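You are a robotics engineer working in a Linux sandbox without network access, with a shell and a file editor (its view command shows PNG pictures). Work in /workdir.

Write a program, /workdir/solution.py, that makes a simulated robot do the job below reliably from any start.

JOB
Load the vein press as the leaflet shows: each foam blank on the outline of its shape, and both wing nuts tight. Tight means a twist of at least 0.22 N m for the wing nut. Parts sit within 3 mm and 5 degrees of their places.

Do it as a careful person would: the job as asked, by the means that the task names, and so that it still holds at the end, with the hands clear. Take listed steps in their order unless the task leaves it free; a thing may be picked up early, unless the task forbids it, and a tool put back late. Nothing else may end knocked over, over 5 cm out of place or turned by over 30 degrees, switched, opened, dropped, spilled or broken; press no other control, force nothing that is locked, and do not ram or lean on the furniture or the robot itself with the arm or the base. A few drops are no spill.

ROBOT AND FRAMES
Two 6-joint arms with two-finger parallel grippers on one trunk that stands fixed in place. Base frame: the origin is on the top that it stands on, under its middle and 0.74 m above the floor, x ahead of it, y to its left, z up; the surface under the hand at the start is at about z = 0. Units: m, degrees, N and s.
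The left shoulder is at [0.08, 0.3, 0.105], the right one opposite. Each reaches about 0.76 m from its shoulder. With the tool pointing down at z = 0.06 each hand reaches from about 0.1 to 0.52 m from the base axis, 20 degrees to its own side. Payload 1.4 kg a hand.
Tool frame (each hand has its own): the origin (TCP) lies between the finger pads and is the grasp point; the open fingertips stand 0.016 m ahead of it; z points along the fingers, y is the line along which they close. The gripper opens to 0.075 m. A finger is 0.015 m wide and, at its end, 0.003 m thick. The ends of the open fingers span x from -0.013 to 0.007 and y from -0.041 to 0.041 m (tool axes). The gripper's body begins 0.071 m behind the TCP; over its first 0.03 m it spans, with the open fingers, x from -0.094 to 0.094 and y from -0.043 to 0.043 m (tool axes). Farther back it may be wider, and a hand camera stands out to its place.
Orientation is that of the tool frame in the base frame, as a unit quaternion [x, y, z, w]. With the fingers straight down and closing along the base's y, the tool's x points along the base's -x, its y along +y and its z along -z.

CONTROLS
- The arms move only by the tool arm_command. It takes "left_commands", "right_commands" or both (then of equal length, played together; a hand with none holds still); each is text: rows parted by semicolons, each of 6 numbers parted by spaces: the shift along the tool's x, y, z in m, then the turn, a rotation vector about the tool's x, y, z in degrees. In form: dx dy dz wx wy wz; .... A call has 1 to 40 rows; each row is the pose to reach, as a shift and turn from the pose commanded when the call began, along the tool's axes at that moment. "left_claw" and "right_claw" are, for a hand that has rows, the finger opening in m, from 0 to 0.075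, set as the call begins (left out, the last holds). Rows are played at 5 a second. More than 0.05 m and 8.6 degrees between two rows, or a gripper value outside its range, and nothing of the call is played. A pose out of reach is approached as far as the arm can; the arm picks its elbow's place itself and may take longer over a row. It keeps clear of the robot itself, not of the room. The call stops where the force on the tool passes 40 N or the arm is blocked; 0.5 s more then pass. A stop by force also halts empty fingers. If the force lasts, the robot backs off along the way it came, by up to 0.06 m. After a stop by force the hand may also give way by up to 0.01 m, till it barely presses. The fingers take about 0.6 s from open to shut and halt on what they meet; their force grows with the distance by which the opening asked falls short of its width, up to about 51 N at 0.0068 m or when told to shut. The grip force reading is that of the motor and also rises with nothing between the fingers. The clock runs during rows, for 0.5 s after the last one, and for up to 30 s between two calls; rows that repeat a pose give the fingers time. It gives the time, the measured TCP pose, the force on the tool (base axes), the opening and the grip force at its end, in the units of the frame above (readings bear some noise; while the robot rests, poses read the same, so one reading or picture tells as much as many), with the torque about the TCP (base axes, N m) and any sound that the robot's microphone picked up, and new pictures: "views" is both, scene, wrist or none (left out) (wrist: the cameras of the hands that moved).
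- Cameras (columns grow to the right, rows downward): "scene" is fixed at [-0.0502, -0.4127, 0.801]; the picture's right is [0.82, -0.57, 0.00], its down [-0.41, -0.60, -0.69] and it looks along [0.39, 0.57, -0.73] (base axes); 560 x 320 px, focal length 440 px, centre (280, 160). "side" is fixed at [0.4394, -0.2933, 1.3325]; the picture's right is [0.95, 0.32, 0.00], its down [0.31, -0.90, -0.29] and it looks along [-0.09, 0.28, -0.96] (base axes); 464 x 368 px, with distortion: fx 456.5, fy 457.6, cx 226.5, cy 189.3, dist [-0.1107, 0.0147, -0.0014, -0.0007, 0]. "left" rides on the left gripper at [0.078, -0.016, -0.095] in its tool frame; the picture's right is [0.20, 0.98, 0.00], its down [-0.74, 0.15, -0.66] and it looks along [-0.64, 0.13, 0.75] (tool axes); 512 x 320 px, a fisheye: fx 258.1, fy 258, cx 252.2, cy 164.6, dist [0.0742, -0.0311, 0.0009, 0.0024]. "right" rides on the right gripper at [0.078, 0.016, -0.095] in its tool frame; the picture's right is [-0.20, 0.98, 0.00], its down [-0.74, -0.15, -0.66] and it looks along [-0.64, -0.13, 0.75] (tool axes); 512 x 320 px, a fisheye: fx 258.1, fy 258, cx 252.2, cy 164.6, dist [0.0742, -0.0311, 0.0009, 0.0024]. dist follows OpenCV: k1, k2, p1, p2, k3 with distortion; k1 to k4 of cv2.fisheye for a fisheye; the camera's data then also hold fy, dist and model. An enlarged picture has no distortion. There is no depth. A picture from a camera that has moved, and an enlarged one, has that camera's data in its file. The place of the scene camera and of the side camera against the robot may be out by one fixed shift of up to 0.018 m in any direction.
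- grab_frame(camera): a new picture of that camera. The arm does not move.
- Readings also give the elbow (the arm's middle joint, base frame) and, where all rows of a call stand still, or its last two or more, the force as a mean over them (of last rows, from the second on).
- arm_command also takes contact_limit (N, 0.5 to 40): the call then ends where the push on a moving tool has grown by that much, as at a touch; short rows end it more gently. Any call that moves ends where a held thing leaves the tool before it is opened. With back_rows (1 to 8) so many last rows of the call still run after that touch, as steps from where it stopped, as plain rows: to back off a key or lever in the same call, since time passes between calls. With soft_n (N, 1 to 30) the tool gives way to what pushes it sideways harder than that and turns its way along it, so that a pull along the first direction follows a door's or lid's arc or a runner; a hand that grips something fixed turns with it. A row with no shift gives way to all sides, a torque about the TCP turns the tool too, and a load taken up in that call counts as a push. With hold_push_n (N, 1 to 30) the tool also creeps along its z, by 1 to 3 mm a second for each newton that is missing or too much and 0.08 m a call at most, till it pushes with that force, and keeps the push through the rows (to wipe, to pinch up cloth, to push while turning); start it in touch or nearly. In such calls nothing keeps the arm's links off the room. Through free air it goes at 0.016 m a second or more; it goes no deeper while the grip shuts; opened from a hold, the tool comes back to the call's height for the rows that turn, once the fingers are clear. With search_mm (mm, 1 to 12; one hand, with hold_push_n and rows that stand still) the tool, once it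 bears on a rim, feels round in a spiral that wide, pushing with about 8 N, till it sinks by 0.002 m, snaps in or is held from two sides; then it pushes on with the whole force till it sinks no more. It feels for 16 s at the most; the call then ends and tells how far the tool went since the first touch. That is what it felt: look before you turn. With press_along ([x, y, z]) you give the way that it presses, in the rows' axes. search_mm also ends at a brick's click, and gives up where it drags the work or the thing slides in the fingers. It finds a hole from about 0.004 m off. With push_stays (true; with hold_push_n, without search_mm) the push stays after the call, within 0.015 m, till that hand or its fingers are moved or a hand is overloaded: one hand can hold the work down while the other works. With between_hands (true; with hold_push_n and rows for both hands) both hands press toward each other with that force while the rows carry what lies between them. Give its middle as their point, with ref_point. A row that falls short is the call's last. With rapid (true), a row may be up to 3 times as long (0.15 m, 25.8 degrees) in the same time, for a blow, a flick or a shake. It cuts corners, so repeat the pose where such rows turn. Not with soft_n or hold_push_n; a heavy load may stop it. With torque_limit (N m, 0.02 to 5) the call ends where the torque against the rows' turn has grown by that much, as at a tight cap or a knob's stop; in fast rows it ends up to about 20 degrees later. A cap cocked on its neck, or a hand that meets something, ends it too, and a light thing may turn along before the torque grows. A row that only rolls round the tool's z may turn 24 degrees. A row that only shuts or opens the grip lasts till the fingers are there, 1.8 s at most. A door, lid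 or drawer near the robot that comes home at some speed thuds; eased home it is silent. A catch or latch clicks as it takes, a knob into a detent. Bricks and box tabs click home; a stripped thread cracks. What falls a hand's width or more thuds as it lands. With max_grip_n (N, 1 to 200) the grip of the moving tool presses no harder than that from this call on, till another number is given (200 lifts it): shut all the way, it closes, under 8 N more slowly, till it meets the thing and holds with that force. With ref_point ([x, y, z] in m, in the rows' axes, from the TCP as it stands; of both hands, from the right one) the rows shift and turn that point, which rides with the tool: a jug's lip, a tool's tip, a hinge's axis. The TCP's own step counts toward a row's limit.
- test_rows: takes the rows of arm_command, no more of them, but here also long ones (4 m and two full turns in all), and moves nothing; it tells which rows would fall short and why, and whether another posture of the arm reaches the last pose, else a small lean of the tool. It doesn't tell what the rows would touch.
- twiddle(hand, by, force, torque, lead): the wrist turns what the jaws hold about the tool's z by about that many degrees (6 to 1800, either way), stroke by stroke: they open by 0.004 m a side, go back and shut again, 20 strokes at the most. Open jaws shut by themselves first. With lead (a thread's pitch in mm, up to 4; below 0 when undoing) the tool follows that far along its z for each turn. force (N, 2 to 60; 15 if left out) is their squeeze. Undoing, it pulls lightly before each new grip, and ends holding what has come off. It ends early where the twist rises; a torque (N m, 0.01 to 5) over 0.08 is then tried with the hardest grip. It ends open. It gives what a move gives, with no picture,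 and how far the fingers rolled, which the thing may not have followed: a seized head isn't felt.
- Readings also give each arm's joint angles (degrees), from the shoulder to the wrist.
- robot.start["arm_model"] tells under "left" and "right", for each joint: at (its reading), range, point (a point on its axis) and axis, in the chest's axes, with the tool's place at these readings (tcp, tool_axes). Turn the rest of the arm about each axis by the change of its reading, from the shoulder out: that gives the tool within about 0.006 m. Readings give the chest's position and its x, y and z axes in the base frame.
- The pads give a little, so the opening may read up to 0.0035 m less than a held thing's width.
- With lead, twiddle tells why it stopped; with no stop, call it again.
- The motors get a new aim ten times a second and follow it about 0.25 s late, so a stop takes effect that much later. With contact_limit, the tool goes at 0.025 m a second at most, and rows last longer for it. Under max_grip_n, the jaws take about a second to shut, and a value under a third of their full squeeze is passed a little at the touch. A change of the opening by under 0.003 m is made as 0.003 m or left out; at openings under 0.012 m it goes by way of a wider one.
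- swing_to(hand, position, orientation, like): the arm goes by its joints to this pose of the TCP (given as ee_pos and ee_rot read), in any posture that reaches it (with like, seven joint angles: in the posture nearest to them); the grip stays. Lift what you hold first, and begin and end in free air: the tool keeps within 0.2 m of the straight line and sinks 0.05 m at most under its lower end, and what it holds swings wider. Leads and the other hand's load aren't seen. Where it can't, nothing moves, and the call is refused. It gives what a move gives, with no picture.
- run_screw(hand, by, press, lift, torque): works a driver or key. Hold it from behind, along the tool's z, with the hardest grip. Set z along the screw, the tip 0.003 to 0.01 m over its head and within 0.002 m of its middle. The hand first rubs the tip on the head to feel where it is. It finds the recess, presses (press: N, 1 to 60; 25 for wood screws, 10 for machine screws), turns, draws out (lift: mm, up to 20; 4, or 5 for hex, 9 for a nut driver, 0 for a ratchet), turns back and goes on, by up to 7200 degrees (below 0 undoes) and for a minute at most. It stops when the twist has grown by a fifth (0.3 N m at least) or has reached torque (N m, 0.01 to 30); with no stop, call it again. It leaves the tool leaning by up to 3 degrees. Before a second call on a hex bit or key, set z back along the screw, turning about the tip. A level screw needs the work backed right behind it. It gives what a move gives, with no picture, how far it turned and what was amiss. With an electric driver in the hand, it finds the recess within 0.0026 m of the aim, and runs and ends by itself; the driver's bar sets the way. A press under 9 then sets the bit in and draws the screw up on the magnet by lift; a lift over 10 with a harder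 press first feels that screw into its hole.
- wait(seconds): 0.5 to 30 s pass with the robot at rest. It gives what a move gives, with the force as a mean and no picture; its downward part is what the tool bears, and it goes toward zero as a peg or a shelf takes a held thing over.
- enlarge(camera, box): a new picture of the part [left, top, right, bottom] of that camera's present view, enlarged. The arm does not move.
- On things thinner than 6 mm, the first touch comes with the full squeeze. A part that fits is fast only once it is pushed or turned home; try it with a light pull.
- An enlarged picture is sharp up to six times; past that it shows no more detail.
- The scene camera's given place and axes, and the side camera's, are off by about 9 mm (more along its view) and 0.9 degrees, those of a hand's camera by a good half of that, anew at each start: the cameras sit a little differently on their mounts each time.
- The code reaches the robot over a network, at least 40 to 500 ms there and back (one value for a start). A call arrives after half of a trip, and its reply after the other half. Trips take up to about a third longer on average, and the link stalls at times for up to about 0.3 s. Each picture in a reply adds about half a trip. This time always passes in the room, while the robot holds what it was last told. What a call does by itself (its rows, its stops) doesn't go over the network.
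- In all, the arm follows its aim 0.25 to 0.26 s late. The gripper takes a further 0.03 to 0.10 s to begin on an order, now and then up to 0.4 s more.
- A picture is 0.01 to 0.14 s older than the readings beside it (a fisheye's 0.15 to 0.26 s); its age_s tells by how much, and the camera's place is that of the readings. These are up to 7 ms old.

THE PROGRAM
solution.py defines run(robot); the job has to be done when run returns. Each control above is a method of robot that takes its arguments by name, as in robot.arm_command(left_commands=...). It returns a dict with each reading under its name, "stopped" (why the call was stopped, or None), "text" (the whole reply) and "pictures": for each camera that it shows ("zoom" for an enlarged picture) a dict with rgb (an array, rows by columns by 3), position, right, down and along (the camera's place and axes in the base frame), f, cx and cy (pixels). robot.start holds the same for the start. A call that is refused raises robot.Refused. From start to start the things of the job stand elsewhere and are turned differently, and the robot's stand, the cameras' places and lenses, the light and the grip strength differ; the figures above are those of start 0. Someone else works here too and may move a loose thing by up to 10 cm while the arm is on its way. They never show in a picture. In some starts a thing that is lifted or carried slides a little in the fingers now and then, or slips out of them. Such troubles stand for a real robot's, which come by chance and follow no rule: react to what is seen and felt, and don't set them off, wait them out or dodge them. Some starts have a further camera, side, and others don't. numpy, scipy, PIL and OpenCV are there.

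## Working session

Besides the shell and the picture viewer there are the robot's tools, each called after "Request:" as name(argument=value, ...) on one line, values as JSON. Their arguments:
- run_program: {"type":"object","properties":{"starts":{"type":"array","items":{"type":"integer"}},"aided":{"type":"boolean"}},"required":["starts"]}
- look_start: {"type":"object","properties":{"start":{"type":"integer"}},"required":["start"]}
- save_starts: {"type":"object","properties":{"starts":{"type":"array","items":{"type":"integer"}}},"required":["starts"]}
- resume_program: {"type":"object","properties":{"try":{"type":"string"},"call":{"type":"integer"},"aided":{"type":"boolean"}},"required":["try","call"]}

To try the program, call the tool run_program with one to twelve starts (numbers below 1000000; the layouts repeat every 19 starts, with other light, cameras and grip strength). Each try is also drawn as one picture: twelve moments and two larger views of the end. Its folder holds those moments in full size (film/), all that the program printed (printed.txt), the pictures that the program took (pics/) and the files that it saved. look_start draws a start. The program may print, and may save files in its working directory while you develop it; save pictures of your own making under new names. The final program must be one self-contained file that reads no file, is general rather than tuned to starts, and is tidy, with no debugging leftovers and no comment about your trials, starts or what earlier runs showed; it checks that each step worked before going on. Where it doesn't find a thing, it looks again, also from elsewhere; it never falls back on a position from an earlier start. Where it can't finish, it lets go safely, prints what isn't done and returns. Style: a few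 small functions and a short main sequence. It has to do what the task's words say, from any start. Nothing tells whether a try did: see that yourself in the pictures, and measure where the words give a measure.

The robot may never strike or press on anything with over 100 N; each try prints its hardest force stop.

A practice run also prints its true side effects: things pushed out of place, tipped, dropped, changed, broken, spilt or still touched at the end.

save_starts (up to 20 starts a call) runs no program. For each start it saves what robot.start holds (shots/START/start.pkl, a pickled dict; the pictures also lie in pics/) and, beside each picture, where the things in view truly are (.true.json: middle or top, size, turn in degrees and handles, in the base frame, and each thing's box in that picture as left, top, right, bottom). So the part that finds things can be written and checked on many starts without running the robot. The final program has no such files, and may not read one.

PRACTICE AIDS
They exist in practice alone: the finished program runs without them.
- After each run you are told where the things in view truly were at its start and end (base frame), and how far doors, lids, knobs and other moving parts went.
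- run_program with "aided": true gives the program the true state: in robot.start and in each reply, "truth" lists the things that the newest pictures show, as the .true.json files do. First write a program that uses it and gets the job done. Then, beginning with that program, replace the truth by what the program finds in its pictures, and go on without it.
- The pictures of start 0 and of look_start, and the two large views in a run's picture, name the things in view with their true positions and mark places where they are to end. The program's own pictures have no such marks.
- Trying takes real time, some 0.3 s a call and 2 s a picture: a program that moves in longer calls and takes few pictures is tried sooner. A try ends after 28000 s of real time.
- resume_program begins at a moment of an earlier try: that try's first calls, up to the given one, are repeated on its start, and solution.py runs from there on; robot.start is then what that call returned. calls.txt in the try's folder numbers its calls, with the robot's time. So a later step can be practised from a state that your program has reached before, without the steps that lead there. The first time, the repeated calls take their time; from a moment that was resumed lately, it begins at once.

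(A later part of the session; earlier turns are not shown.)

View /workdir/runs/002_start0/film.png

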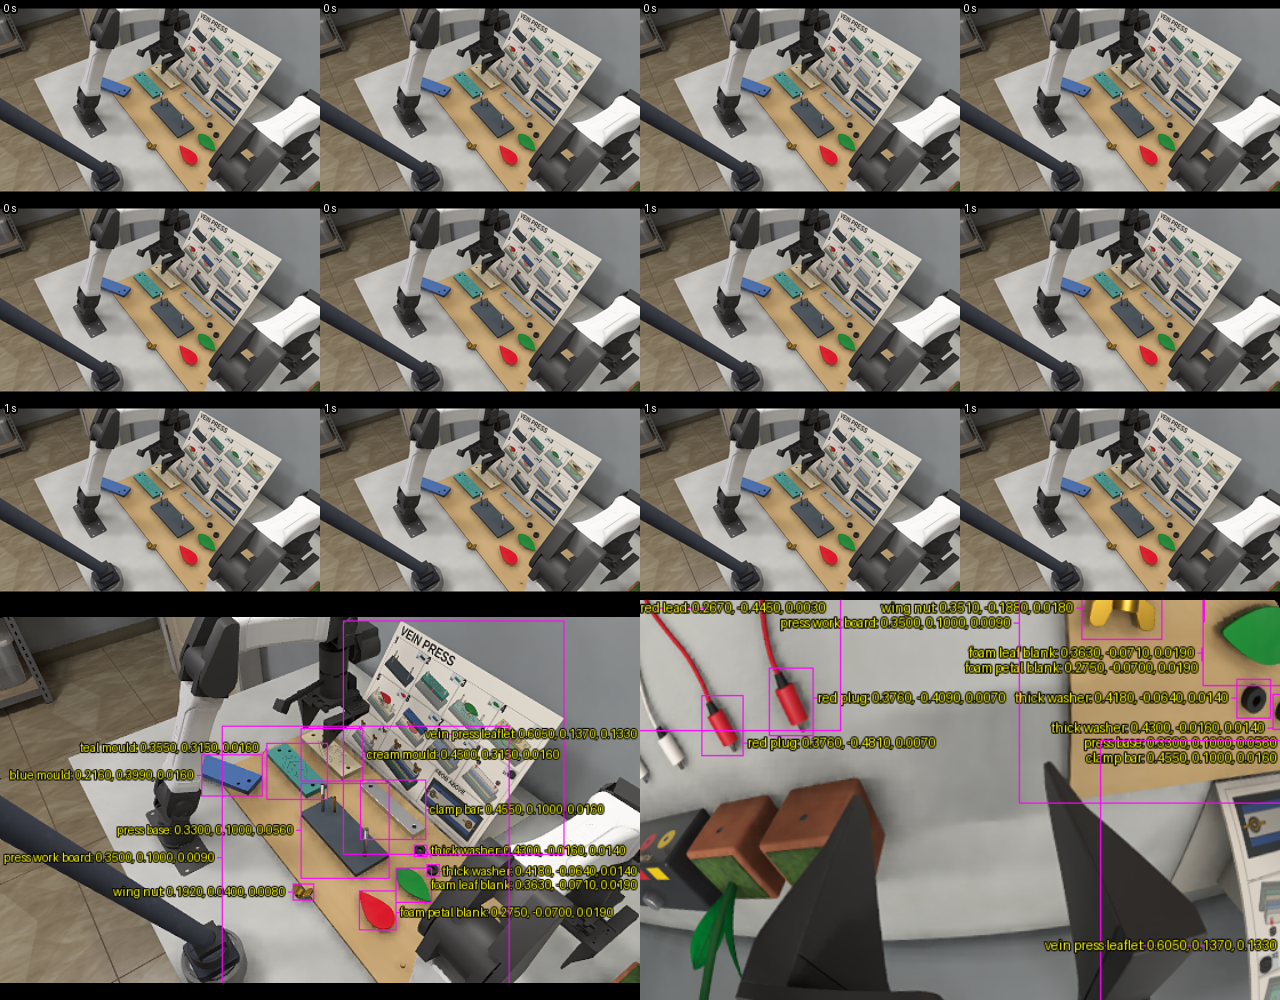

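View /workdir/runs/002_start0/pics/002_zoom.png

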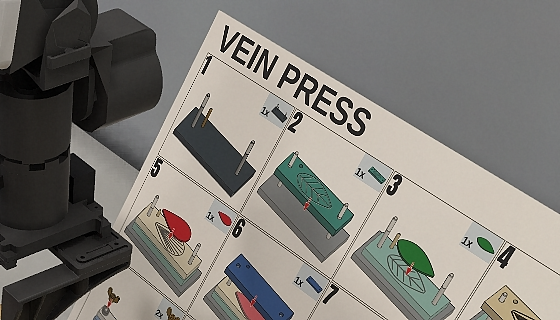

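View /workdir/runs/002_start0/pics/003_zoom.png

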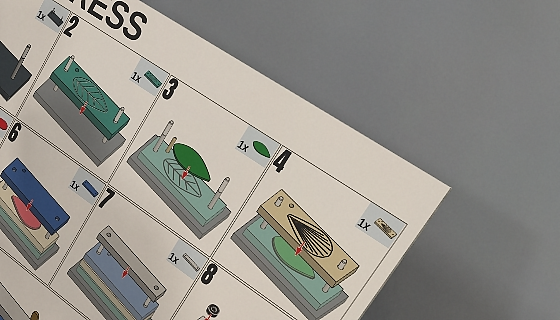

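View /workdir/runs/002_start0/pics/004_zoom.png

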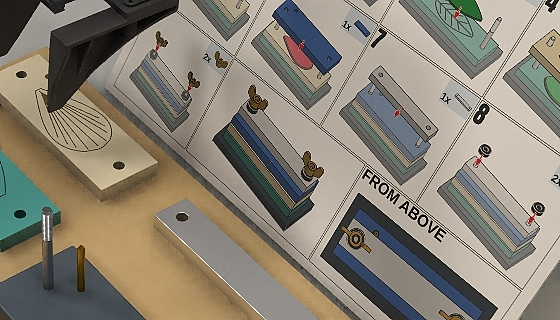

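View /workdir/runs/002_start0/pics/005_zoom.png

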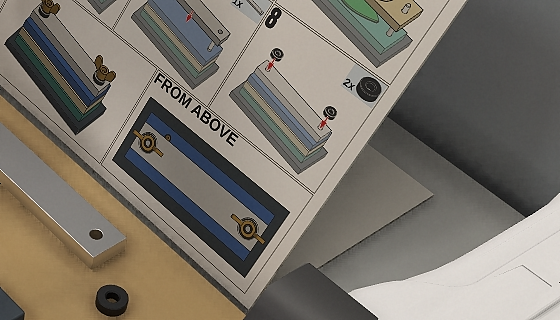

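View /workdir/runs/002_start0/pics/008_zoom.png

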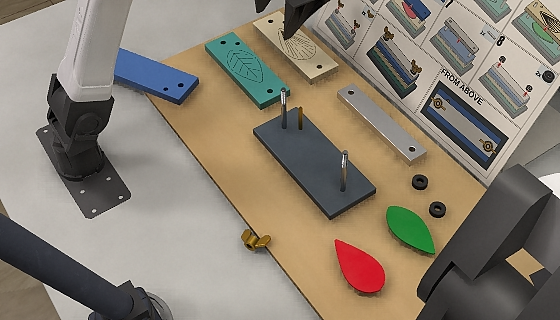

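View /workdir/runs/002_start0/pics/007_zoom.png

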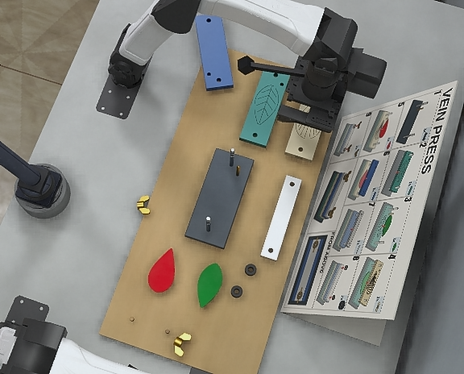

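```bash
cd /workdir; cat > /tmp/a.py <<'E'
import json,glob
for s in range(19):
    d={}
    cams=[]
    for f in sorted(glob.glob(f'shots/{s}/pics/*.true.json')):
        cams.append(f.split('_')[-1].split('.')[0])
        for t in json.load(open(f))['things']:
            d[(t['name'],tuple(t['centre']))]=t
    print('== start',s,cams, json.load(open(f'shots/{s}/pics/000_scene.json'))['position'])
    for k,t in d.items():
        print('  ',t['name'],t['centre'],t.get('size'),t.get('yaw'),t.get('tilt'),t.get('foot_top_z'))
E
python3 /tmp/a.py | head -330
```

```text
== start 0 ['left', 'right', 'scene', 'side'] [-0.0502, -0.4127, 0.801]
   press base [0.33, 0.1, 0.056] [0.19, 0.08, 0.094] -90.0 0 [0.009, 0.103]
   teal mould [0.355, 0.315, 0.016] [0.17, 0.056, 0.014] -90.0 0 [0.009, 0.023]
   foam leaf blank [0.363, -0.071, 0.019] [0.088, 0.044, 0.003] -90.0 0 [0.017, 0.02]
   cream mould [0.45, 0.315, 0.016] [0.17, 0.056, 0.014] -90.0 0 [0.009, 0.023]
   foam petal blank [0.275, -0.07, 0.019] [0.088, 0.048, 0.003] -90.0 0 [0.017, 0.02]
   blue mould [0.216, 0.399, 0.016] [0.17, 0.056, 0.014] 117.0 0 [0.009, 0.023]
   clamp bar [0.455, 0.1, 0.016] [0.17, 0.032, 0.014] -90.0 0 [0.009, 0.023]
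   thick washer [0.418, -0.064, 0.014] [0.022, 0.022, 0.009] -152.0 0 [0.009, 0.018]
   thick washer [0.43, -0.016, 0.014] [0.022, 0.022, 0.009] -139.0 0 [0.009, 0.018]
   wing nut [0.351, -0.188, 0.018] [0.043, 0.017, 0.024] 83.0 90 [0.009, 0.026]
   wing nut [0.192, 0.04, 0.008] [0.043, 0.017, 0.024] 115.0 90 [-0.006, 0.023]
   red plug [0.376, -0.409, 0.007] [0.014, 0.014, 0.048] -90.0 90 [0.0, 0.014]
   red plug [0.376, -0.481, 0.007] [0.014, 0.014, 0.048] -90.0 90 [0.0, 0.014]
   press work board [0.35, 0.1, 0.009] [0.64, 0.3, 0.017] -90.0 0 [0.0, 0.017]
   red lead [0.267, -0.445, 0.003] None None None None
   vein press leaflet [0.605, 0.137, 0.133] [0.42, 0.193, 0.265] -90.0 0 [0.0, 0.265]
== start 1 ['left', 'right', 'scene', 'side'] [-0.0392, -0.4493, 0.7482]
   press base [0.33, 0.1, 0.056] [0.19, 0.08, 0.094] -90.0 0 [0.009, 0.103]
   teal mould [0.355, 0.315, 0.016] [0.17, 0.056, 0.014] -90.0 0 [0.009, 0.023]
   foam leaf blank [0.363, -0.071, 0.019] [0.088, 0.044, 0.003] -90.0 0 [0.017, 0.02]
   cream mould [0.45, 0.315, 0.016] [0.17, 0.056, 0.014] -90.0 0 [0.009, 0.023]
   foam petal blank [0.275, -0.07, 0.019] [0.088, 0.048, 0.003] -90.0 0 [0.017, 0.02]
   blue mould [0.196, 0.202, 0.015] [0.17, 0.056, 0.014] 113.0 8 [0.0, 0.031]
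   clamp bar [0.455, 0.1, 0.016] [0.17, 0.032, 0.014] -90.0 0 [0.009, 0.023]
   thick washer [0.462, -0.068, 0.014] [0.022, 0.022, 0.009] 139.0 0 [0.009, 0.018]
   thick washer [0.397, 0.154, 0.014] [0.022, 0.022, 0.009] 14.0 0 [0.009, 0.018]
   wing nut [0.438, -0.212, 0.018] [0.043, 0.017, 0.024] -106.0 90 [0.009, 0.026]
   wing nut [0.209, -0.064, 0.018] [0.043, 0.017, 0.024] -64.0 90 [0.009, 0.026]
   red plug [0.376, -0.409, 0.007] [0.014, 0.014, 0.048] -90.0 90 [0.0, 0.014]
   red plug [0.376, -0.481, 0.007] [0.014, 0.014, 0.048] -90.0 90 [0.0, 0.014]
   press work board [0.35, 0.1, 0.009] [0.64, 0.3, 0.017] -90.0 0 [0.0, 0.017]
   red lead [0.267, -0.445, 0.003] None None None None
   vein press leaflet [0.621, 0.13, 0.133] [0.42, 0.193, 0.265] -91.0 0 [0.0, 0.265]
== start 2 ['left', 'right', 'scene', 'side'] [0.4394, -0.4109, 0.8924]
   press base [0.33, 0.2, 0.056] [0.19, 0.08, 0.094] -90.0 0 [0.009, 0.103]
   teal mould [0.365, 0.398, 0.016] [0.17, 0.056, 0.014] 82.0 0 [0.009, 0.023]
   foam leaf blank [0.363, 0.029, 0.019] [0.088, 0.044, 0.003] -90.0 0 [0.017, 0.02]
   cream mould [0.45, 0.415, 0.016] [0.17, 0.056, 0.014] -90.0 0 [0.009, 0.023]
   foam petal blank [0.275, 0.03, 0.019] [0.088, 0.048, 0.003] -90.0 0 [0.017, 0.02]
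   blue mould [0.189, 0.428, 0.015] [0.17, 0.056, 0.014] 21.0 5 [0.0, 0.03]
   clamp bar [0.455, 0.2, 0.016] [0.17, 0.032, 0.014] -90.0 0 [0.009, 0.023]
   thick washer [0.45, 0.086, 0.014] [0.022, 0.022, 0.009] -149.0 0 [0.009, 0.018]
   thick washer [0.45, -0.015, 0.014] [0.022, 0.022, 0.009] 90.0 0 [0.009, 0.018]
   wing nut [0.219, -0.115, 0.018] [0.043, 0.017, 0.024] 102.0 90 [0.009, 0.026]
   wing nut [0.353, -0.132, 0.008] [0.043, 0.017, 0.024] 92.0 90 [-0.005, 0.022]
   red plug [0.376, -0.309, 0.007] [0.014, 0.014, 0.048] -90.0 90 [0.0, 0.014]
   red plug [0.376, -0.381, 0.007] [0.014, 0.014, 0.048] -90.0 90 [0.0, 0.014]
   press work board [0.35, 0.2, 0.009] [0.64, 0.3, 0.017] -90.0 0 [0.0, 0.017]
   red lead [0.267, -0.345, 0.003] None None None None
   white plug [0.376, -0.458, 0.007] [0.014, 0.014, 0.048] -90.0 90 [-0.001, 0.015]
== start 3 ['left', 'right', 'scene', 'side'] [-0.0847, -0.2612, 0.8302]
   press base [0.287, 0.142, 0.056] [0.19, 0.08, 0.094] 96.0 0 [0.009, 0.103]
   teal mould [0.305, 0.365, 0.016] [0.17, 0.056, 0.014] -90.0 0 [0.009, 0.023]
   foam leaf blank [0.313, -0.021, 0.019] [0.088, 0.044, 0.003] -90.0 0 [0.017, 0.02]
   cream mould [0.4, 0.365, 0.016] [0.17, 0.056, 0.014] -90.0 0 [0.009, 0.023]
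   foam petal blank [0.225, -0.02, 0.019] [0.088, 0.048, 0.003] -90.0 0 [0.017, 0.02]
   blue mould [0.21, 0.414, 0.016] [0.17, 0.056, 0.014] -74.0 0 [0.009, 0.023]
   clamp bar [0.405, 0.15, 0.016] [0.17, 0.032, 0.014] -90.0 0 [0.009, 0.023]
   thick washer [0.38, -0.027, 0.014] [0.022, 0.022, 0.009] -10.0 0 [0.009, 0.018]
   thick washer [0.364, 0.035, 0.014] [0.022, 0.022, 0.009] -16.0 0 [0.009, 0.018]
   wing nut [0.139, -0.014, 0.008] [0.043, 0.017, 0.024] 13.0 90 [-0.006, 0.022]
   wing nut [0.313, -0.132, 0.018] [0.043, 0.017, 0.024] 171.0 90 [0.009, 0.026]
   red plug [0.326, -0.359, 0.007] [0.014, 0.014, 0.048] -90.0 90 [0.0, 0.014]
   press work board [0.3, 0.15, 0.009] [0.64, 0.3, 0.017] -90.0 0 [0.0, 0.017]
   vein press leaflet [0.563, 0.119, 0.133] [0.42, 0.193, 0.265] -90.0 0 [0.0, 0.265]
   red plug [0.326, -0.431, 0.007] [0.014, 0.014, 0.048] -90.0 90 [0.0, 0.014]
   red lead [0.217, -0.395, 0.003] None None None None
== start 4 ['left', 'right', 'scene', 'side'] [0.1656, 0.8816, 0.6054]
   press base [0.33, 0.2, 0.056] [0.19, 0.08, 0.094] -90.0 0 [0.009, 0.103]
   teal mould [0.355, 0.415, 0.016] [0.17, 0.056, 0.014] -90.0 0 [0.009, 0.023]
   foam leaf blank [0.363, 0.029, 0.019] [0.088, 0.044, 0.003] -90.0 0 [0.017, 0.02]
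   cream mould [0.45, 0.415, 0.016] [0.17, 0.056, 0.014] -90.0 0 [0.009, 0.023]
   foam petal blank [0.275, 0.03, 0.019] [0.088, 0.048, 0.003] -90.0 0 [0.017, 0.02]
   blue mould [0.248, 0.447, 0.016] [0.17, 0.056, 0.014] 83.0 0 [0.009, 0.023]
   clamp bar [0.429, 0.217, 0.016] [0.17, 0.032, 0.014] -70.0 0 [0.009, 0.023]
   thick washer [0.475, 0.066, 0.014] [0.022, 0.022, 0.009] 60.0 0 [0.009, 0.018]
   thick washer [0.45, -0.015, 0.014] [0.022, 0.022, 0.009] 90.0 0 [0.009, 0.018]
   wing nut [0.439, -0.091, 0.018] [0.043, 0.017, 0.024] -150.0 90 [0.009, 0.026]
   wing nut [0.207, 0.174, 0.018] [0.043, 0.017, 0.024] -135.0 90 [0.009, 0.026]
   red plug [0.376, -0.309, 0.007] [0.014, 0.014, 0.048] -90.0 90 [0.0, 0.014]
   red plug [0.376, -0.381, 0.007] [0.014, 0.014, 0.048] -90.0 90 [0.0, 0.014]
   press work board [0.35, 0.2, 0.009] [0.64, 0.3, 0.017] -90.0 0 [0.0, 0.017]
   red lead [0.267, -0.345, 0.003] None None None None
   white plug [0.376, -0.458, 0.007] [0.014, 0.014, 0.048] -90.0 90 [-0.001, 0.015]
== start 5 ['left', 'right', 'scene', 'side'] [-0.1158, 0.5049, 0.7434]
   press base [0.33, 0.1, 0.056] [0.19, 0.08, 0.094] -90.0 0 [0.009, 0.103]
   teal mould [0.355, 0.315, 0.016] [0.17, 0.056, 0.014] -90.0 0 [0.009, 0.023]
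   foam leaf blank [0.363, -0.071, 0.019] [0.088, 0.044, 0.003] -90.0 0 [0.017, 0.02]
   cream mould [0.45, 0.315, 0.016] [0.17, 0.056, 0.014] -90.0 0 [0.009, 0.023]
   foam petal blank [0.275, -0.07, 0.019] [0.088, 0.048, 0.003] -90.0 0 [0.017, 0.02]
   blue mould [0.212, 0.188, 0.016] [0.17, 0.056, 0.014] -105.0 0 [0.009, 0.023]
   clamp bar [0.455, 0.1, 0.016] [0.17, 0.032, 0.014] -90.0 0 [0.009, 0.023]
   thick washer [0.411, 0.032, 0.014] [0.022, 0.022, 0.009] -105.0 0 [0.009, 0.018]
   thick washer [0.471, -0.026, 0.014] [0.022, 0.022, 0.009] 174.0 0 [0.009, 0.018]
   wing nut [0.433, -0.227, 0.008] [0.043, 0.017, 0.024] 137.0 89 [-0.006, 0.023]
   wing nut [0.191, -0.121, 0.008] [0.043, 0.017, 0.024] 53.0 90 [-0.006, 0.023]
   red plug [0.376, -0.409, 0.007] [0.014, 0.014, 0.048] -90.0 90 [0.0, 0.014]
   red plug [0.376, -0.481, 0.007] [0.014, 0.014, 0.048] -90.0 90 [0.0, 0.014]
   red lead [0.267, -0.445, 0.003] None None None None
   press work board [0.35, 0.1, 0.009] [0.64, 0.3, 0.017] -90.0 0 [0.0, 0.017]
   vein press leaflet [0.608, 0.102, 0.133] [0.42, 0.193, 0.265] -91.0 0 [0.0, 0.265]
== start 6 ['left', 'right', 'scene', 'side'] [-0.2546, -0.5499, 1.0417]
   press base [0.28, 0.2, 0.056] [0.19, 0.08, 0.094] -90.0 0 [0.009, 0.103]
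   teal mould [0.305, 0.415, 0.016] [0.17, 0.056, 0.014] -90.0 0 [0.009, 0.023]
   foam leaf blank [0.313, 0.029, 0.019] [0.088, 0.044, 0.003] -90.0 0 [0.017, 0.02]
   cream mould [0.4, 0.415, 0.016] [0.17, 0.056, 0.014] -90.0 0 [0.009, 0.023]
   foam petal blank [0.225, 0.03, 0.019] [0.088, 0.048, 0.003] -90.0 0 [0.017, 0.02]
   blue mould [0.163, 0.475, 0.016] [0.17, 0.056, 0.014] -170.0 0 [0.009, 0.023]
   clamp bar [0.375, 0.231, 0.016] [0.17, 0.032, 0.014] -90.0 0 [0.009, 0.023]
   thick washer [0.42, 0.26, 0.014] [0.022, 0.022, 0.009] 117.0 0 [0.009, 0.018]
   thick washer [0.424, 0.158, 0.014] [0.022, 0.022, 0.009] -61.0 0 [0.009, 0.018]
   wing nut [0.154, 0.123, 0.018] [0.043, 0.017, 0.024] 40.0 90 [0.009, 0.026]
   wing nut [0.163, 0.189, 0.018] [0.043, 0.017, 0.024] 88.0 90 [0.009, 0.026]
   red plug [0.326, -0.309, 0.007] [0.014, 0.014, 0.048] -90.0 90 [0.0, 0.014]
   vein press leaflet [0.557, 0.226, 0.133] [0.42, 0.193, 0.265] -89.0 0 [0.0, 0.265]
   press work board [0.3, 0.2, 0.009] [0.64, 0.3, 0.017] -90.0 0 [0.0, 0.017]
   red plug [0.326, -0.381, 0.007] [0.014, 0.014, 0.048] -90.0 90 [0.0, 0.014]
   red lead [0.217, -0.345, 0.003] None None None None
== start 7 ['left', 'right', 'scene', 'side'] [-0.2569, -0.7198, 0.8245]
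   press base [0.28, 0.15, 0.056] [0.19, 0.08, 0.094] -90.0 0 [0.009, 0.103]
   teal mould [0.305, 0.365, 0.016] [0.17, 0.056, 0.014] -90.0 0 [0.009, 0.023]
   foam leaf blank [0.313, -0.021, 0.019] [0.088, 0.044, 0.003] -90.0 0 [0.017, 0.02]
   cream mould [0.4, 0.365, 0.016] [0.17, 0.056, 0.014] -90.0 0 [0.009, 0.023]
   foam petal blank [0.225, -0.02, 0.019] [0.088, 0.048, 0.003] -90.0 0 [0.017, 0.02]
   blue mould [0.172, 0.175, 0.016] [0.17, 0.056, 0.014] 76.0 0 [0.009, 0.023]
   clamp bar [0.37, 0.17, 0.016] [0.17, 0.032, 0.014] -90.0 0 [0.009, 0.023]
   thick washer [0.428, 0.106, 0.014] [0.022, 0.022, 0.009] -95.0 0 [0.009, 0.018]
   thick washer [0.4, 0.035, 0.014] [0.022, 0.022, 0.009] -66.0 0 [0.009, 0.018]
   wing nut [0.389, -0.188, 0.012] [0.043, 0.017, 0.024] 180.0 0 [0.0, 0.024]
   wing nut [0.373, -0.123, 0.018] [0.043, 0.017, 0.024] 156.0 90 [0.009, 0.026]
   red plug [0.326, -0.359, 0.007] [0.014, 0.014, 0.048] -90.0 90 [0.0, 0.014]
   vein press leaflet [0.567, 0.191, 0.133] [0.42, 0.193, 0.265] -90.0 0 [0.0, 0.265]
   press work board [0.3, 0.15, 0.009] [0.64, 0.3, 0.017] -90.0 0 [0.0, 0.017]
   red plug [0.326, -0.431, 0.007] [0.014, 0.014, 0.048] -90.0 90 [0.0, 0.014]
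   red lead [0.217, -0.395, 0.003] None None None None
== start 8 ['left', 'right', 'scene', 'side'] [0.0269, -0.3376, 0.8444]
   press base [0.28, 0.2, 0.056] [0.19, 0.08, 0.094] -90.0 0 [0.009, 0.103]
   teal mould [0.305, 0.415, 0.016] [0.17, 0.056, 0.014] -90.0 0 [0.009, 0.023]
   foam leaf blank [0.313, 0.029, 0.019] [0.088, 0.044, 0.003] -90.0 0 [0.017, 0.02]
   cream mould [0.4, 0.415, 0.016] [0.17, 0.056, 0.014] -90.0 0 [0.009, 0.023]
   foam petal blank [0.225, 0.03, 0.019] [0.088, 0.048, 0.003] -90.0 0 [0.017, 0.02]
   blue mould [0.184, 0.405, 0.016] [0.17, 0.056, 0.014] -117.0 0 [0.009, 0.023]
   clamp bar [0.405, 0.2, 0.016] [0.17, 0.032, 0.014] -90.0 0 [0.009, 0.023]
   thick washer [0.356, 0.121, 0.014] [0.022, 0.022, 0.009] -45.0 0 [0.009, 0.018]
   thick washer [0.351, 0.166, 0.014] [0.022, 0.022, 0.009] -70.0 0 [0.009, 0.018]
   wing nut [0.399, -0.091, 0.018] [0.043, 0.017, 0.024] 109.0 90 [0.009, 0.026]
   wing nut [0.317, -0.083, 0.018] [0.043, 0.017, 0.024] 120.0 90 [0.009, 0.026]
   red plug [0.326, -0.309, 0.007] [0.014, 0.014, 0.048] -90.0 90 [0.0, 0.014]
   vein press leaflet [0.561, 0.227, 0.133] [0.42, 0.193, 0.265] -90.0 0 [0.0, 0.265]
   press work board [0.3, 0.2, 0.009] [0.64, 0.3, 0.017] -90.0 0 [0.0, 0.017]
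   red plug [0.326, -0.381, 0.007] [0.014, 0.014, 0.048] -90.0 90 [0.0, 0.014]
   red lead [0.217, -0.345, 0.003] None None None None
== start 9 ['left', 'right', 'scene', 'side'] [0.0252, -0.3476, 0.8563]
   press base [0.33, 0.1, 0.056] [0.19, 0.08, 0.094] -90.0 0 [0.009, 0.103]
   teal mould [0.355, 0.315, 0.016] [0.17, 0.056, 0.014] -90.0 0 [0.009, 0.023]
   foam leaf blank [0.363, -0.071, 0.019] [0.088, 0.044, 0.003] -90.0 0 [0.017, 0.02]
   cream mould [0.45, 0.315, 0.016] [0.17, 0.056, 0.014] -90.0 0 [0.009, 0.023]
   foam petal blank [0.275, -0.07, 0.019] [0.088, 0.048, 0.003] -90.0 0 [0.017, 0.02]
   blue mould [0.191, 0.184, 0.015] [0.17, 0.056, 0.014] -65.0 7 [0.0, 0.03]
   clamp bar [0.455, 0.1, 0.016] [0.17, 0.032, 0.014] -90.0 0 [0.009, 0.023]
   thick washer [0.402, 0.054, 0.014] [0.022, 0.022, 0.009] 15.0 0 [0.009, 0.018]
   thick washer [0.477, -0.088, 0.014] [0.022, 0.022, 0.009] 1.0 0 [0.009, 0.018]
   wing nut [0.189, -0.176, 0.008] [0.043, 0.017, 0.024] 15.0 90 [-0.006, 0.022]
   wing nut [0.435, -0.178, 0.018] [0.043, 0.017, 0.024] 145.0 90 [0.009, 0.026]
   red plug [0.376, -0.409, 0.007] [0.014, 0.014, 0.048] -90.0 90 [0.0, 0.014]
   red plug [0.376, -0.481, 0.007] [0.014, 0.014, 0.048] -90.0 90 [0.0, 0.014]
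   press work board [0.35, 0.1, 0.009] [0.64, 0.3, 0.017] -90.0 0 [0.0, 0.017]
   red lead [0.267, -0.445, 0.003] None None None None
   vein press leaflet [0.611, 0.101, 0.133] [0.42, 0.193, 0.265] -88.0 0 [0.0, 0.265]
== start 10 ['left', 'right', 'scene', 'side'] [0.1023, -0.0629, 0.9856]
   press base [0.33, 0.1, 0.056] [0.19, 0.08, 0.094] -90.0 0 [0.009, 0.103]
   teal mould [0.355, 0.315, 0.016] [0.17, 0.056, 0.014] -90.0 0 [0.009, 0.023]
   foam leaf blank [0.363, -0.071, 0.019] [0.088, 0.044, 0.003] -90.0 0 [0.017, 0.02]
   cream mould [0.45, 0.315, 0.016] [0.17, 0.056, 0.014] -90.0 0 [0.009, 0.023]
   foam petal blank [0.275, -0.07, 0.019] [0.088, 0.048, 0.003] -90.0 0 [0.017, 0.02]
   blue mould [0.214, 0.302, 0.016] [0.17, 0.056, 0.014] 130.0 0 [0.009, 0.023]
   clamp bar [0.455, 0.1, 0.016] [0.17, 0.032, 0.014] -90.0 0 [0.009, 0.023]
   thick washer [0.447, -0.025, 0.014] [0.022, 0.022, 0.009] -10.0 0 [0.009, 0.018]
   thick washer [0.453, -0.102, 0.014] [0.022, 0.022, 0.009] -169.0 0 [0.009, 0.018]
   wing nut [0.471, -0.19, 0.018] [0.043, 0.017, 0.024] -147.0 90 [0.009, 0.026]
   wing nut [0.225, 0.035, 0.018] [0.043, 0.017, 0.024] 170.0 90 [0.009, 0.026]
   red plug [0.376, -0.409, 0.007] [0.014, 0.014, 0.048] -90.0 90 [0.0, 0.014]
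   red plug [0.376, -0.481, 0.007] [0.014, 0.014, 0.048] -90.0 90 [0.0, 0.014]
   red lead [0.267, -0.445, 0.003] None None None None
   press work board [0.35, 0.1, 0.009] [0.64, 0.3, 0.017] -90.0 0 [0.0, 0.017]
   vein press leaflet [0.613, 0.104, 0.133] [0.42, 0.193, 0.265] -90.0 0 [0.0, 0.265]
== start 11 ['left', 'right', 'scene', 'side'] [-0.0756, -0.4809, 0.7043]
   press base [0.33, 0.1, 0.056] [0.19, 0.08, 0.094] -90.0 0 [0.009, 0.103]
   teal mould [0.355, 0.315, 0.016] [0.17, 0.056, 0.014] -90.0 0 [0.009, 0.023]
   foam leaf blank [0.363, -0.071, 0.019] [0.088, 0.044, 0.003] -90.0 0 [0.017, 0.02]
   cream mould [0.45, 0.315, 0.016] [0.17, 0.056, 0.014] -90.0 0 [0.009, 0.023]
   foam petal blank [0.275, -0.07, 0.019] [0.088, 0.048, 0.003] -90.0 0 [0.017, 0.02]
   blue mould [0.206, 0.128, 0.016] [0.17, 0.056, 0.014] 101.0 0 [0.009, 0.023]
   clamp bar [0.455, 0.1, 0.016] [0.17, 0.032, 0.014] -90.0 0 [0.009, 0.023]
   thick washer [0.423, -0.02, 0.014] [0.022, 0.022, 0.009] 11.0 0 [0.009, 0.018]
   thick washer [0.406, 0.057, 0.014] [0.022, 0.022, 0.009] -54.0 0 [0.009, 0.018]
   wing nut [0.454, -0.174, 0.018] [0.043, 0.017, 0.024] 33.0 90 [0.009, 0.026]
   wing nut [0.248, 0.005, 0.018] [0.043, 0.017, 0.024] -173.0 90 [0.009, 0.026]
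   red plug [0.376, -0.409, 0.007] [0.014, 0.014, 0.048] -90.0 90 [0.0, 0.014]
   red plug [0.376, -0.481, 0.007] [0.014, 0.014, 0.048] -90.0 90 [0.0, 0.014]
   press work board [0.35, 0.1, 0.009] [0.64, 0.3, 0.017] -90.0 0 [0.0, 0.017]
   red lead [0.267, -0.445, 0.003] None None None None
   white plug [0.376, -0.558, 0.007] [0.014, 0.014, 0.048] -90.0 90 [-0.001, 0.015]
== start 12 ['left', 'right', 'scene', 'side'] [0.1465, -0.4489, 0.8545]
   press base [0.33, 0.25, 0.056] [0.19, 0.08, 0.094] -90.0 0 [0.009, 0.103]
   teal mould [0.355, 0.465, 0.016] [0.17, 0.056, 0.014] -90.0 0 [0.009, 0.023]
   foam leaf blank [0.363, 0.079, 0.019] [0.088, 0.044, 0.003] -90.0 0 [0.017, 0.02]
   cream mould [0.45, 0.465, 0.016] [0.17, 0.056, 0.014] -90.0 0 [0.009, 0.023]
   foam petal blank [0.275, 0.08, 0.019] [0.088, 0.048, 0.003] -90.0 0 [0.017, 0.02]
   blue mould [0.221, 0.49, 0.016] [0.17, 0.056, 0.014] 102.0 0 [0.009, 0.023]
   clamp bar [0.426, 0.254, 0.016] [0.17, 0.032, 0.014] -102.0 0 [0.009, 0.023]
   thick washer [0.414, 0.124, 0.014] [0.022, 0.022, 0.009] 108.0 0 [0.009, 0.018]
   thick washer [0.452, 0.128, 0.014] [0.022, 0.022, 0.009] -6.0 0 [0.009, 0.018]
   wing nut [0.187, -0.049, 0.008] [0.043, 0.017, 0.024] -30.0 90 [-0.005, 0.022]
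   wing nut [0.256, -0.037, 0.017] [0.043, 0.017, 0.024] 109.0 90 [0.003, 0.031]
   red plug [0.376, -0.259, 0.007] [0.014, 0.014, 0.048] -90.0 90 [0.0, 0.014]
   red plug [0.376, -0.331, 0.007] [0.014, 0.014, 0.048] -90.0 90 [0.0, 0.014]
   press work board [0.35, 0.25, 0.009] [0.64, 0.3, 0.017] -90.0 0 [0.0, 0.017]
   white plug [0.376, -0.408, 0.007] [0.014, 0.014, 0.048] -90.0 90 [-0.001, 0.015]
   red lead [0.267, -0.295, 0.003] None None None None
== start 13 ['left', 'right', 'scene', 'side'] [-0.5831, -0.9471, 1.0511]
   press base [0.33, 0.0, 0.056] [0.19, 0.08, 0.094] -90.0 0 [0.009, 0.103]
   teal mould [0.355, 0.215, 0.016] [0.17, 0.056, 0.014] -90.0 0 [0.009, 0.023]
   foam leaf blank [0.363, -0.171, 0.019] [0.088, 0.044, 0.003] -90.0 0 [0.017, 0.02]
   cream mould [0.45, 0.215, 0.016] [0.17, 0.056, 0.014] -90.0 0 [0.009, 0.023]
   foam petal blank [0.275, -0.17, 0.019] [0.088, 0.048, 0.003] -90.0 0 [0.017, 0.02]
   blue mould [0.19, 0.108, 0.015] [0.17, 0.056, 0.014] 3.0 5 [0.0, 0.03]
   clamp bar [0.455, 0.0, 0.016] [0.17, 0.032, 0.014] -90.0 0 [0.009, 0.023]
   thick washer [0.467, -0.124, 0.014] [0.022, 0.022, 0.009] -145.0 0 [0.009, 0.018]
   thick washer [0.41, 0.053, 0.014] [0.022, 0.022, 0.009] 169.0 0 [0.009, 0.018]
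   wing nut [0.283, -0.302, 0.018] [0.043, 0.017, 0.024] 86.0 90 [0.009, 0.026]
   wing nut [0.201, -0.148, 0.018] [0.043, 0.017, 0.024] -42.0 90 [0.009, 0.026]
   red plug [0.376, -0.509, 0.007] [0.014, 0.014, 0.048] -90.0 90 [0.0, 0.014]
   red lead [0.267, -0.545, 0.003] None None None None
   red plug [0.376, -0.581, 0.007] [0.014, 0.014, 0.048] -90.0 90 [0.0, 0.014]
   press work board [0.35, 0.0, 0.009] [0.64, 0.3, 0.017] -90.0 0 [0.0, 0.017]
   vein press leaflet [0.613, -0.003, 0.133] [0.42, 0.193, 0.265] -91.0 0 [0.0, 0.265]
== start 14 ['left', 'right', 'scene', 'side'] [-0.125, -0.6608, 1.0217]
   press base [0.33, 0.1, 0.056] [0.19, 0.08, 0.094] -90.0 0 [0.009, 0.103]
   teal mould [0.355, 0.315, 0.016] [0.17, 0.056, 0.014] -90.0 0 [0.009, 0.023]
   foam leaf blank [0.363, -0.071, 0.019] [0.088, 0.044, 0.003] -90.0 0 [0.017, 0.02]
   cream mould [0.45, 0.315, 0.016] [0.17, 0.056, 0.014] -90.0 0 [0.009, 0.023]
   foam petal blank [0.275, -0.07, 0.019] [0.088, 0.048, 0.003] -90.0 0 [0.017, 0.02]
   blue mould [0.212, 0.201, 0.016] [0.17, 0.056, 0.014] -81.0 0 [0.009, 0.023]
   clamp bar [0.455, 0.1, 0.016] [0.17, 0.032, 0.014] -90.0 0 [0.009, 0.023]
   thick washer [0.398, 0.116, 0.014] [0.022, 0.022, 0.009] 116.0 0 [0.009, 0.018]
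   thick washer [0.424, -0.062, 0.014] [0.022, 0.022, 0.009] -127.0 0 [0.009, 0.018]
   wing nut [0.238, -0.228, 0.008] [0.043, 0.017, 0.024] 93.0 90 [-0.006, 0.023]
   wing nut [0.247, 0.035, 0.018] [0.043, 0.017, 0.024] 172.0 90 [0.009, 0.026]
   red plug [0.376, -0.409, 0.007] [0.014, 0.014, 0.048] -90.0 90 [0.0, 0.014]
   red plug [0.376, -0.481, 0.007] [0.014, 0.014, 0.048] -90.0 90 [0.0, 0.014]
   press work board [0.35, 0.1, 0.009] [0.64, 0.3, 0.017] -90.0 0 [0.0, 0.017]
   red lead [0.267, -0.445, 0.003] None None None None
   vein press leaflet [0.612, 0.118, 0.133] [0.42, 0.193, 0.265] -91.0 0 [0.0, 0.265]
== start 15 ['left', 'right', 'scene', 'side'] [0.0636, -0.3785, 0.8932]
   press base [0.33, 0.2, 0.056] [0.19, 0.08, 0.094] -90.0 0 [0.009, 0.103]
   teal mould [0.355, 0.415, 0.016] [0.17, 0.056, 0.014] -90.0 0 [0.009, 0.023]
   foam leaf blank [0.363, 0.029, 0.019] [0.088, 0.044, 0.003] -90.0 0 [0.017, 0.02]
   cream mould [0.45, 0.415, 0.016] [0.17, 0.056, 0.014] -90.0 0 [0.009, 0.023]
   foam petal blank [0.275, 0.03, 0.019] [0.088, 0.048, 0.003] -90.0 0 [0.017, 0.02]
   blue mould [0.221, 0.468, 0.016] [0.17, 0.056, 0.014] 169.0 0 [0.009, 0.023]
   clamp bar [0.443, 0.169, 0.016] [0.17, 0.032, 0.014] 94.0 0 [0.009, 0.023]
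   thick washer [0.45, 0.045, 0.014] [0.022, 0.022, 0.009] 90.0 0 [0.009, 0.018]
   thick washer [0.45, -0.015, 0.014] [0.022, 0.022, 0.009] 90.0 0 [0.009, 0.018]
   wing nut [0.247, 0.235, 0.018] [0.043, 0.017, 0.024] -92.0 90 [0.009, 0.026]
   wing nut [0.238, -0.049, 0.018] [0.043, 0.017, 0.024] -27.0 90 [0.009, 0.026]
   red plug [0.376, -0.309, 0.007] [0.014, 0.014, 0.048] -90.0 90 [0.0, 0.014]
   press work board [0.35, 0.2, 0.009] [0.64, 0.3, 0.017] -90.0 0 [0.0, 0.017]
   red plug [0.376, -0.381, 0.007] [0.014, 0.014, 0.048] -90.0 90 [0.0, 0.014]
   red lead [0.267, -0.345, 0.003] None None None None
   white plug [0.376, -0.458, 0.007] [0.014, 0.014, 0.048] -90.0 90 [-0.001, 0.015]
== start 16 ['left', 'right', 'scene', 'side'] [0.1278, 0.8617, 0.6093]
   press base [0.33, 0.2, 0.056] [0.19, 0.08, 0.094] -90.0 0 [0.009, 0.103]
   teal mould [0.355, 0.415, 0.016] [0.17, 0.056, 0.014] -90.0 0 [0.009, 0.023]
   foam leaf blank [0.363, 0.029, 0.019] [0.088, 0.044, 0.003] -90.0 0 [0.017, 0.02]
   cream mould [0.45, 0.415, 0.016] [0.17, 0.056, 0.014] -90.0 0 [0.009, 0.023]
   foam petal blank [0.275, 0.03, 0.019] [0.088, 0.048, 0.003] -90.0 0 [0.017, 0.02]
   blue mould [0.259, 0.436, 0.016] [0.17, 0.056, 0.014] 105.0 0 [0.009, 0.023]
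   clamp bar [0.448, 0.163, 0.016] [0.17, 0.032, 0.014] 106.0 0 [0.009, 0.023]
   thick washer [0.432, 0.03, 0.014] [0.022, 0.022, 0.009] 54.0 0 [0.009, 0.018]
   thick washer [0.45, -0.015, 0.014] [0.022, 0.022, 0.009] 90.0 0 [0.009, 0.018]
   wing nut [0.206, 0.063, 0.018] [0.043, 0.017, 0.024] 62.0 90 [0.009, 0.026]
   wing nut [0.42, -0.104, 0.018] [0.043, 0.017, 0.024] -37.0 90 [0.009, 0.026]
   red plug [0.376, -0.309, 0.007] [0.014, 0.014, 0.048] -90.0 90 [0.0, 0.014]
   red plug [0.376, -0.381, 0.007] [0.014, 0.014, 0.048] -90.0 90 [0.0, 0.014]
   press work board [0.35, 0.2, 0.009] [0.64, 0.3, 0.017] -90.0 0 [0.0, 0.017]
   red lead [0.267, -0.345, 0.003] None None None None
   white plug [0.376, -0.458, 0.007] [0.014, 0.014, 0.048] -90.0 90 [-0.001, 0.015]
== start 17 ['left', 'right', 'scene', 'side'] [-0.0002, -0.3295, 0.855]
   press base [0.33, 0.1, 0.056] [0.19, 0.08, 0.094] -90.0 0 [0.009, 0.103]
   teal mould [0.355, 0.315, 0.016] [0.17, 0.056, 0.014] -90.0 0 [0.009, 0.023]
   foam leaf blank [0.363, -0.071, 0.019] [0.088, 0.044, 0.003] -90.0 0 [0.017, 0.02]
   cream mould [0.45, 0.315, 0.016] [0.17, 0.056, 0.014] -90.0 0 [0.009, 0.023]
   foam petal blank [0.275, -0.07, 0.019] [0.088, 0.048, 0.003] -90.0 0 [0.017, 0.02]
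   blue mould [0.195, 0.158, 0.015] [0.17, 0.056, 0.014] 57.0 7 [0.0, 0.031]
   clamp bar [0.455, 0.1, 0.016] [0.17, 0.032, 0.014] -90.0 0 [0.009, 0.023]
   thick washer [0.417, -0.089, 0.014] [0.022, 0.022, 0.009] -177.0 0 [0.009, 0.018]
   thick washer [0.409, 0.089, 0.014] [0.022, 0.022, 0.009] -25.0 0 [0.009, 0.018]
   wing nut [0.395, -0.169, 0.018] [0.043, 0.017, 0.024] -179.0 90 [0.009, 0.026]
   wing nut [0.486, -0.153, 0.018] [0.043, 0.017, 0.024] 130.0 90 [0.009, 0.026]
   red plug [0.376, -0.409, 0.007] [0.014, 0.014, 0.048] -90.0 90 [0.0, 0.014]
   red plug [0.376, -0.481, 0.007] [0.014, 0.014, 0.048] -90.0 90 [0.0, 0.014]
   press work board [0.35, 0.1, 0.009] [0.64, 0.3, 0.017] -90.0 0 [0.0, 0.017]
   red lead [0.267, -0.445, 0.003] None None None None
   white plug [0.376, -0.558, 0.007] [0.014, 0.014, 0.048] -90.0 90 [-0.001, 0.015]
== start 18 ['left', 'right', 'scene', 'side'] [-0.0634, -0.4611, 0.753]
   press base [0.332, 0.151, 0.056] [0.19, 0.08, 0.094] 176.0 0 [0.009, 0.103]
   teal mould [0.355, 0.315, 0.016] [0.17, 0.056, 0.014] -90.0 0 [0.009, 0.023]
   foam leaf blank [0.363, -0.071, 0.019] [0.088, 0.044, 0.003] -90.0 0 [0.017, 0.02]
   cream mould [0.45, 0.315, 0.016] [0.17, 0.056, 0.014] -90.0 0 [0.009, 0.023]
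   foam petal blank [0.275, -0.07, 0.019] [0.088, 0.048, 0.003] -90.0 0 [0.017, 0.02]
   blue mould [0.221, 0.389, 0.016] [0.17, 0.056, 0.014] 154.0 0 [0.009, 0.023]
   clamp bar [0.465, 0.115, 0.016] [0.17, 0.032, 0.014] 92.0 0 [0.009, 0.023]
   thick washer [0.4, 0.036, 0.014] [0.022, 0.022, 0.009] 87.0 0 [0.009, 0.018]
   thick washer [0.428, -0.099, 0.014] [0.022, 0.022, 0.009] -21.0 0 [0.009, 0.018]
   wing nut [0.328, -0.204, 0.018] [0.043, 0.017, 0.024] 159.0 90 [0.009, 0.026]
   wing nut [0.189, 0.072, 0.008] [0.043, 0.017, 0.024] -9.0 90 [-0.006, 0.023]
   red plug [0.376, -0.409, 0.007] [0.014, 0.014, 0.048] -90.0 90 [0.0, 0.014]
   red plug [0.376, -0.481, 0.007] [0.014, 0.014, 0.048] -90.0 90 [0.0, 0.014]
   press work board [0.35, 0.1, 0.009] [0.64, 0.3, 0.017] -90.0 0 [0.0, 0.017]
   red lead [0.267, -0.445, 0.003] None None None None
   white plug [0.376, -0.558, 0.007] [0.014, 0.014, 0.048] -90.0 90 [-0.001, 0.015]
```

```bash
cd /workdir; cat > /tmp/m.py <<'E'
import pickle,numpy as np
from PIL import Image, ImageDraw
for g,(a,b) in enumerate([(0,6),(6,12),(12,19)]):
    W=Image.new('RGB',(560*3,320*((b-a+2)//3)))
    for i,s in enumerate(range(a,b)):
        d=pickle.load(open(f'shots/{s}/start.pkl','rb'))
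        im=Image.fromarray(d['pictures']['scene']['rgb']); print(s,im.size,list(d['pictures']))
        ImageDraw.Draw(im).text((3,3),str(s),fill='yellow')
        W.paste(im,(560*(i%3),320*(i//3)))
    W.save(f'/tmp/m{g}.png')
E
python3 /tmp/m.py
```

```text
0 (560, 320) ['scene', 'right', 'left', 'side']
1 (560, 320) ['scene', 'right', 'left', 'side']
2 (560, 320) ['scene', 'right', 'left', 'side']
3 (560, 320) ['scene', 'right', 'left', 'side']
4 (560, 320) ['scene', 'right', 'left', 'side']
5 (560, 320) ['scene', 'right', 'left', 'side']
6 (560, 320) ['scene', 'right', 'left', 'side']
7 (560, 320) ['scene', 'right', 'left', 'side']
8 (560, 320) ['scene', 'right', 'left', 'side']
9 (560, 320) ['scene', 'right', 'left', 'side']
10 (560, 320) ['scene', 'right', 'left', 'side']
11 (560, 320) ['scene', 'right', 'left', 'side']
12 (560, 320) ['scene', 'right', 'left', 'side']
13 (560, 320) ['scene', 'right', 'left', 'side']
14 (560, 320) ['scene', 'right', 'left', 'side']
15 (560, 320) ['scene', 'right', 'left', 'side']
16 (560, 320) ['scene', 'right', 'left', 'side']
17 (560, 320) ['scene', 'right', 'left', 'side']
18 (560, 320) ['scene', 'right', 'left', 'side']
```

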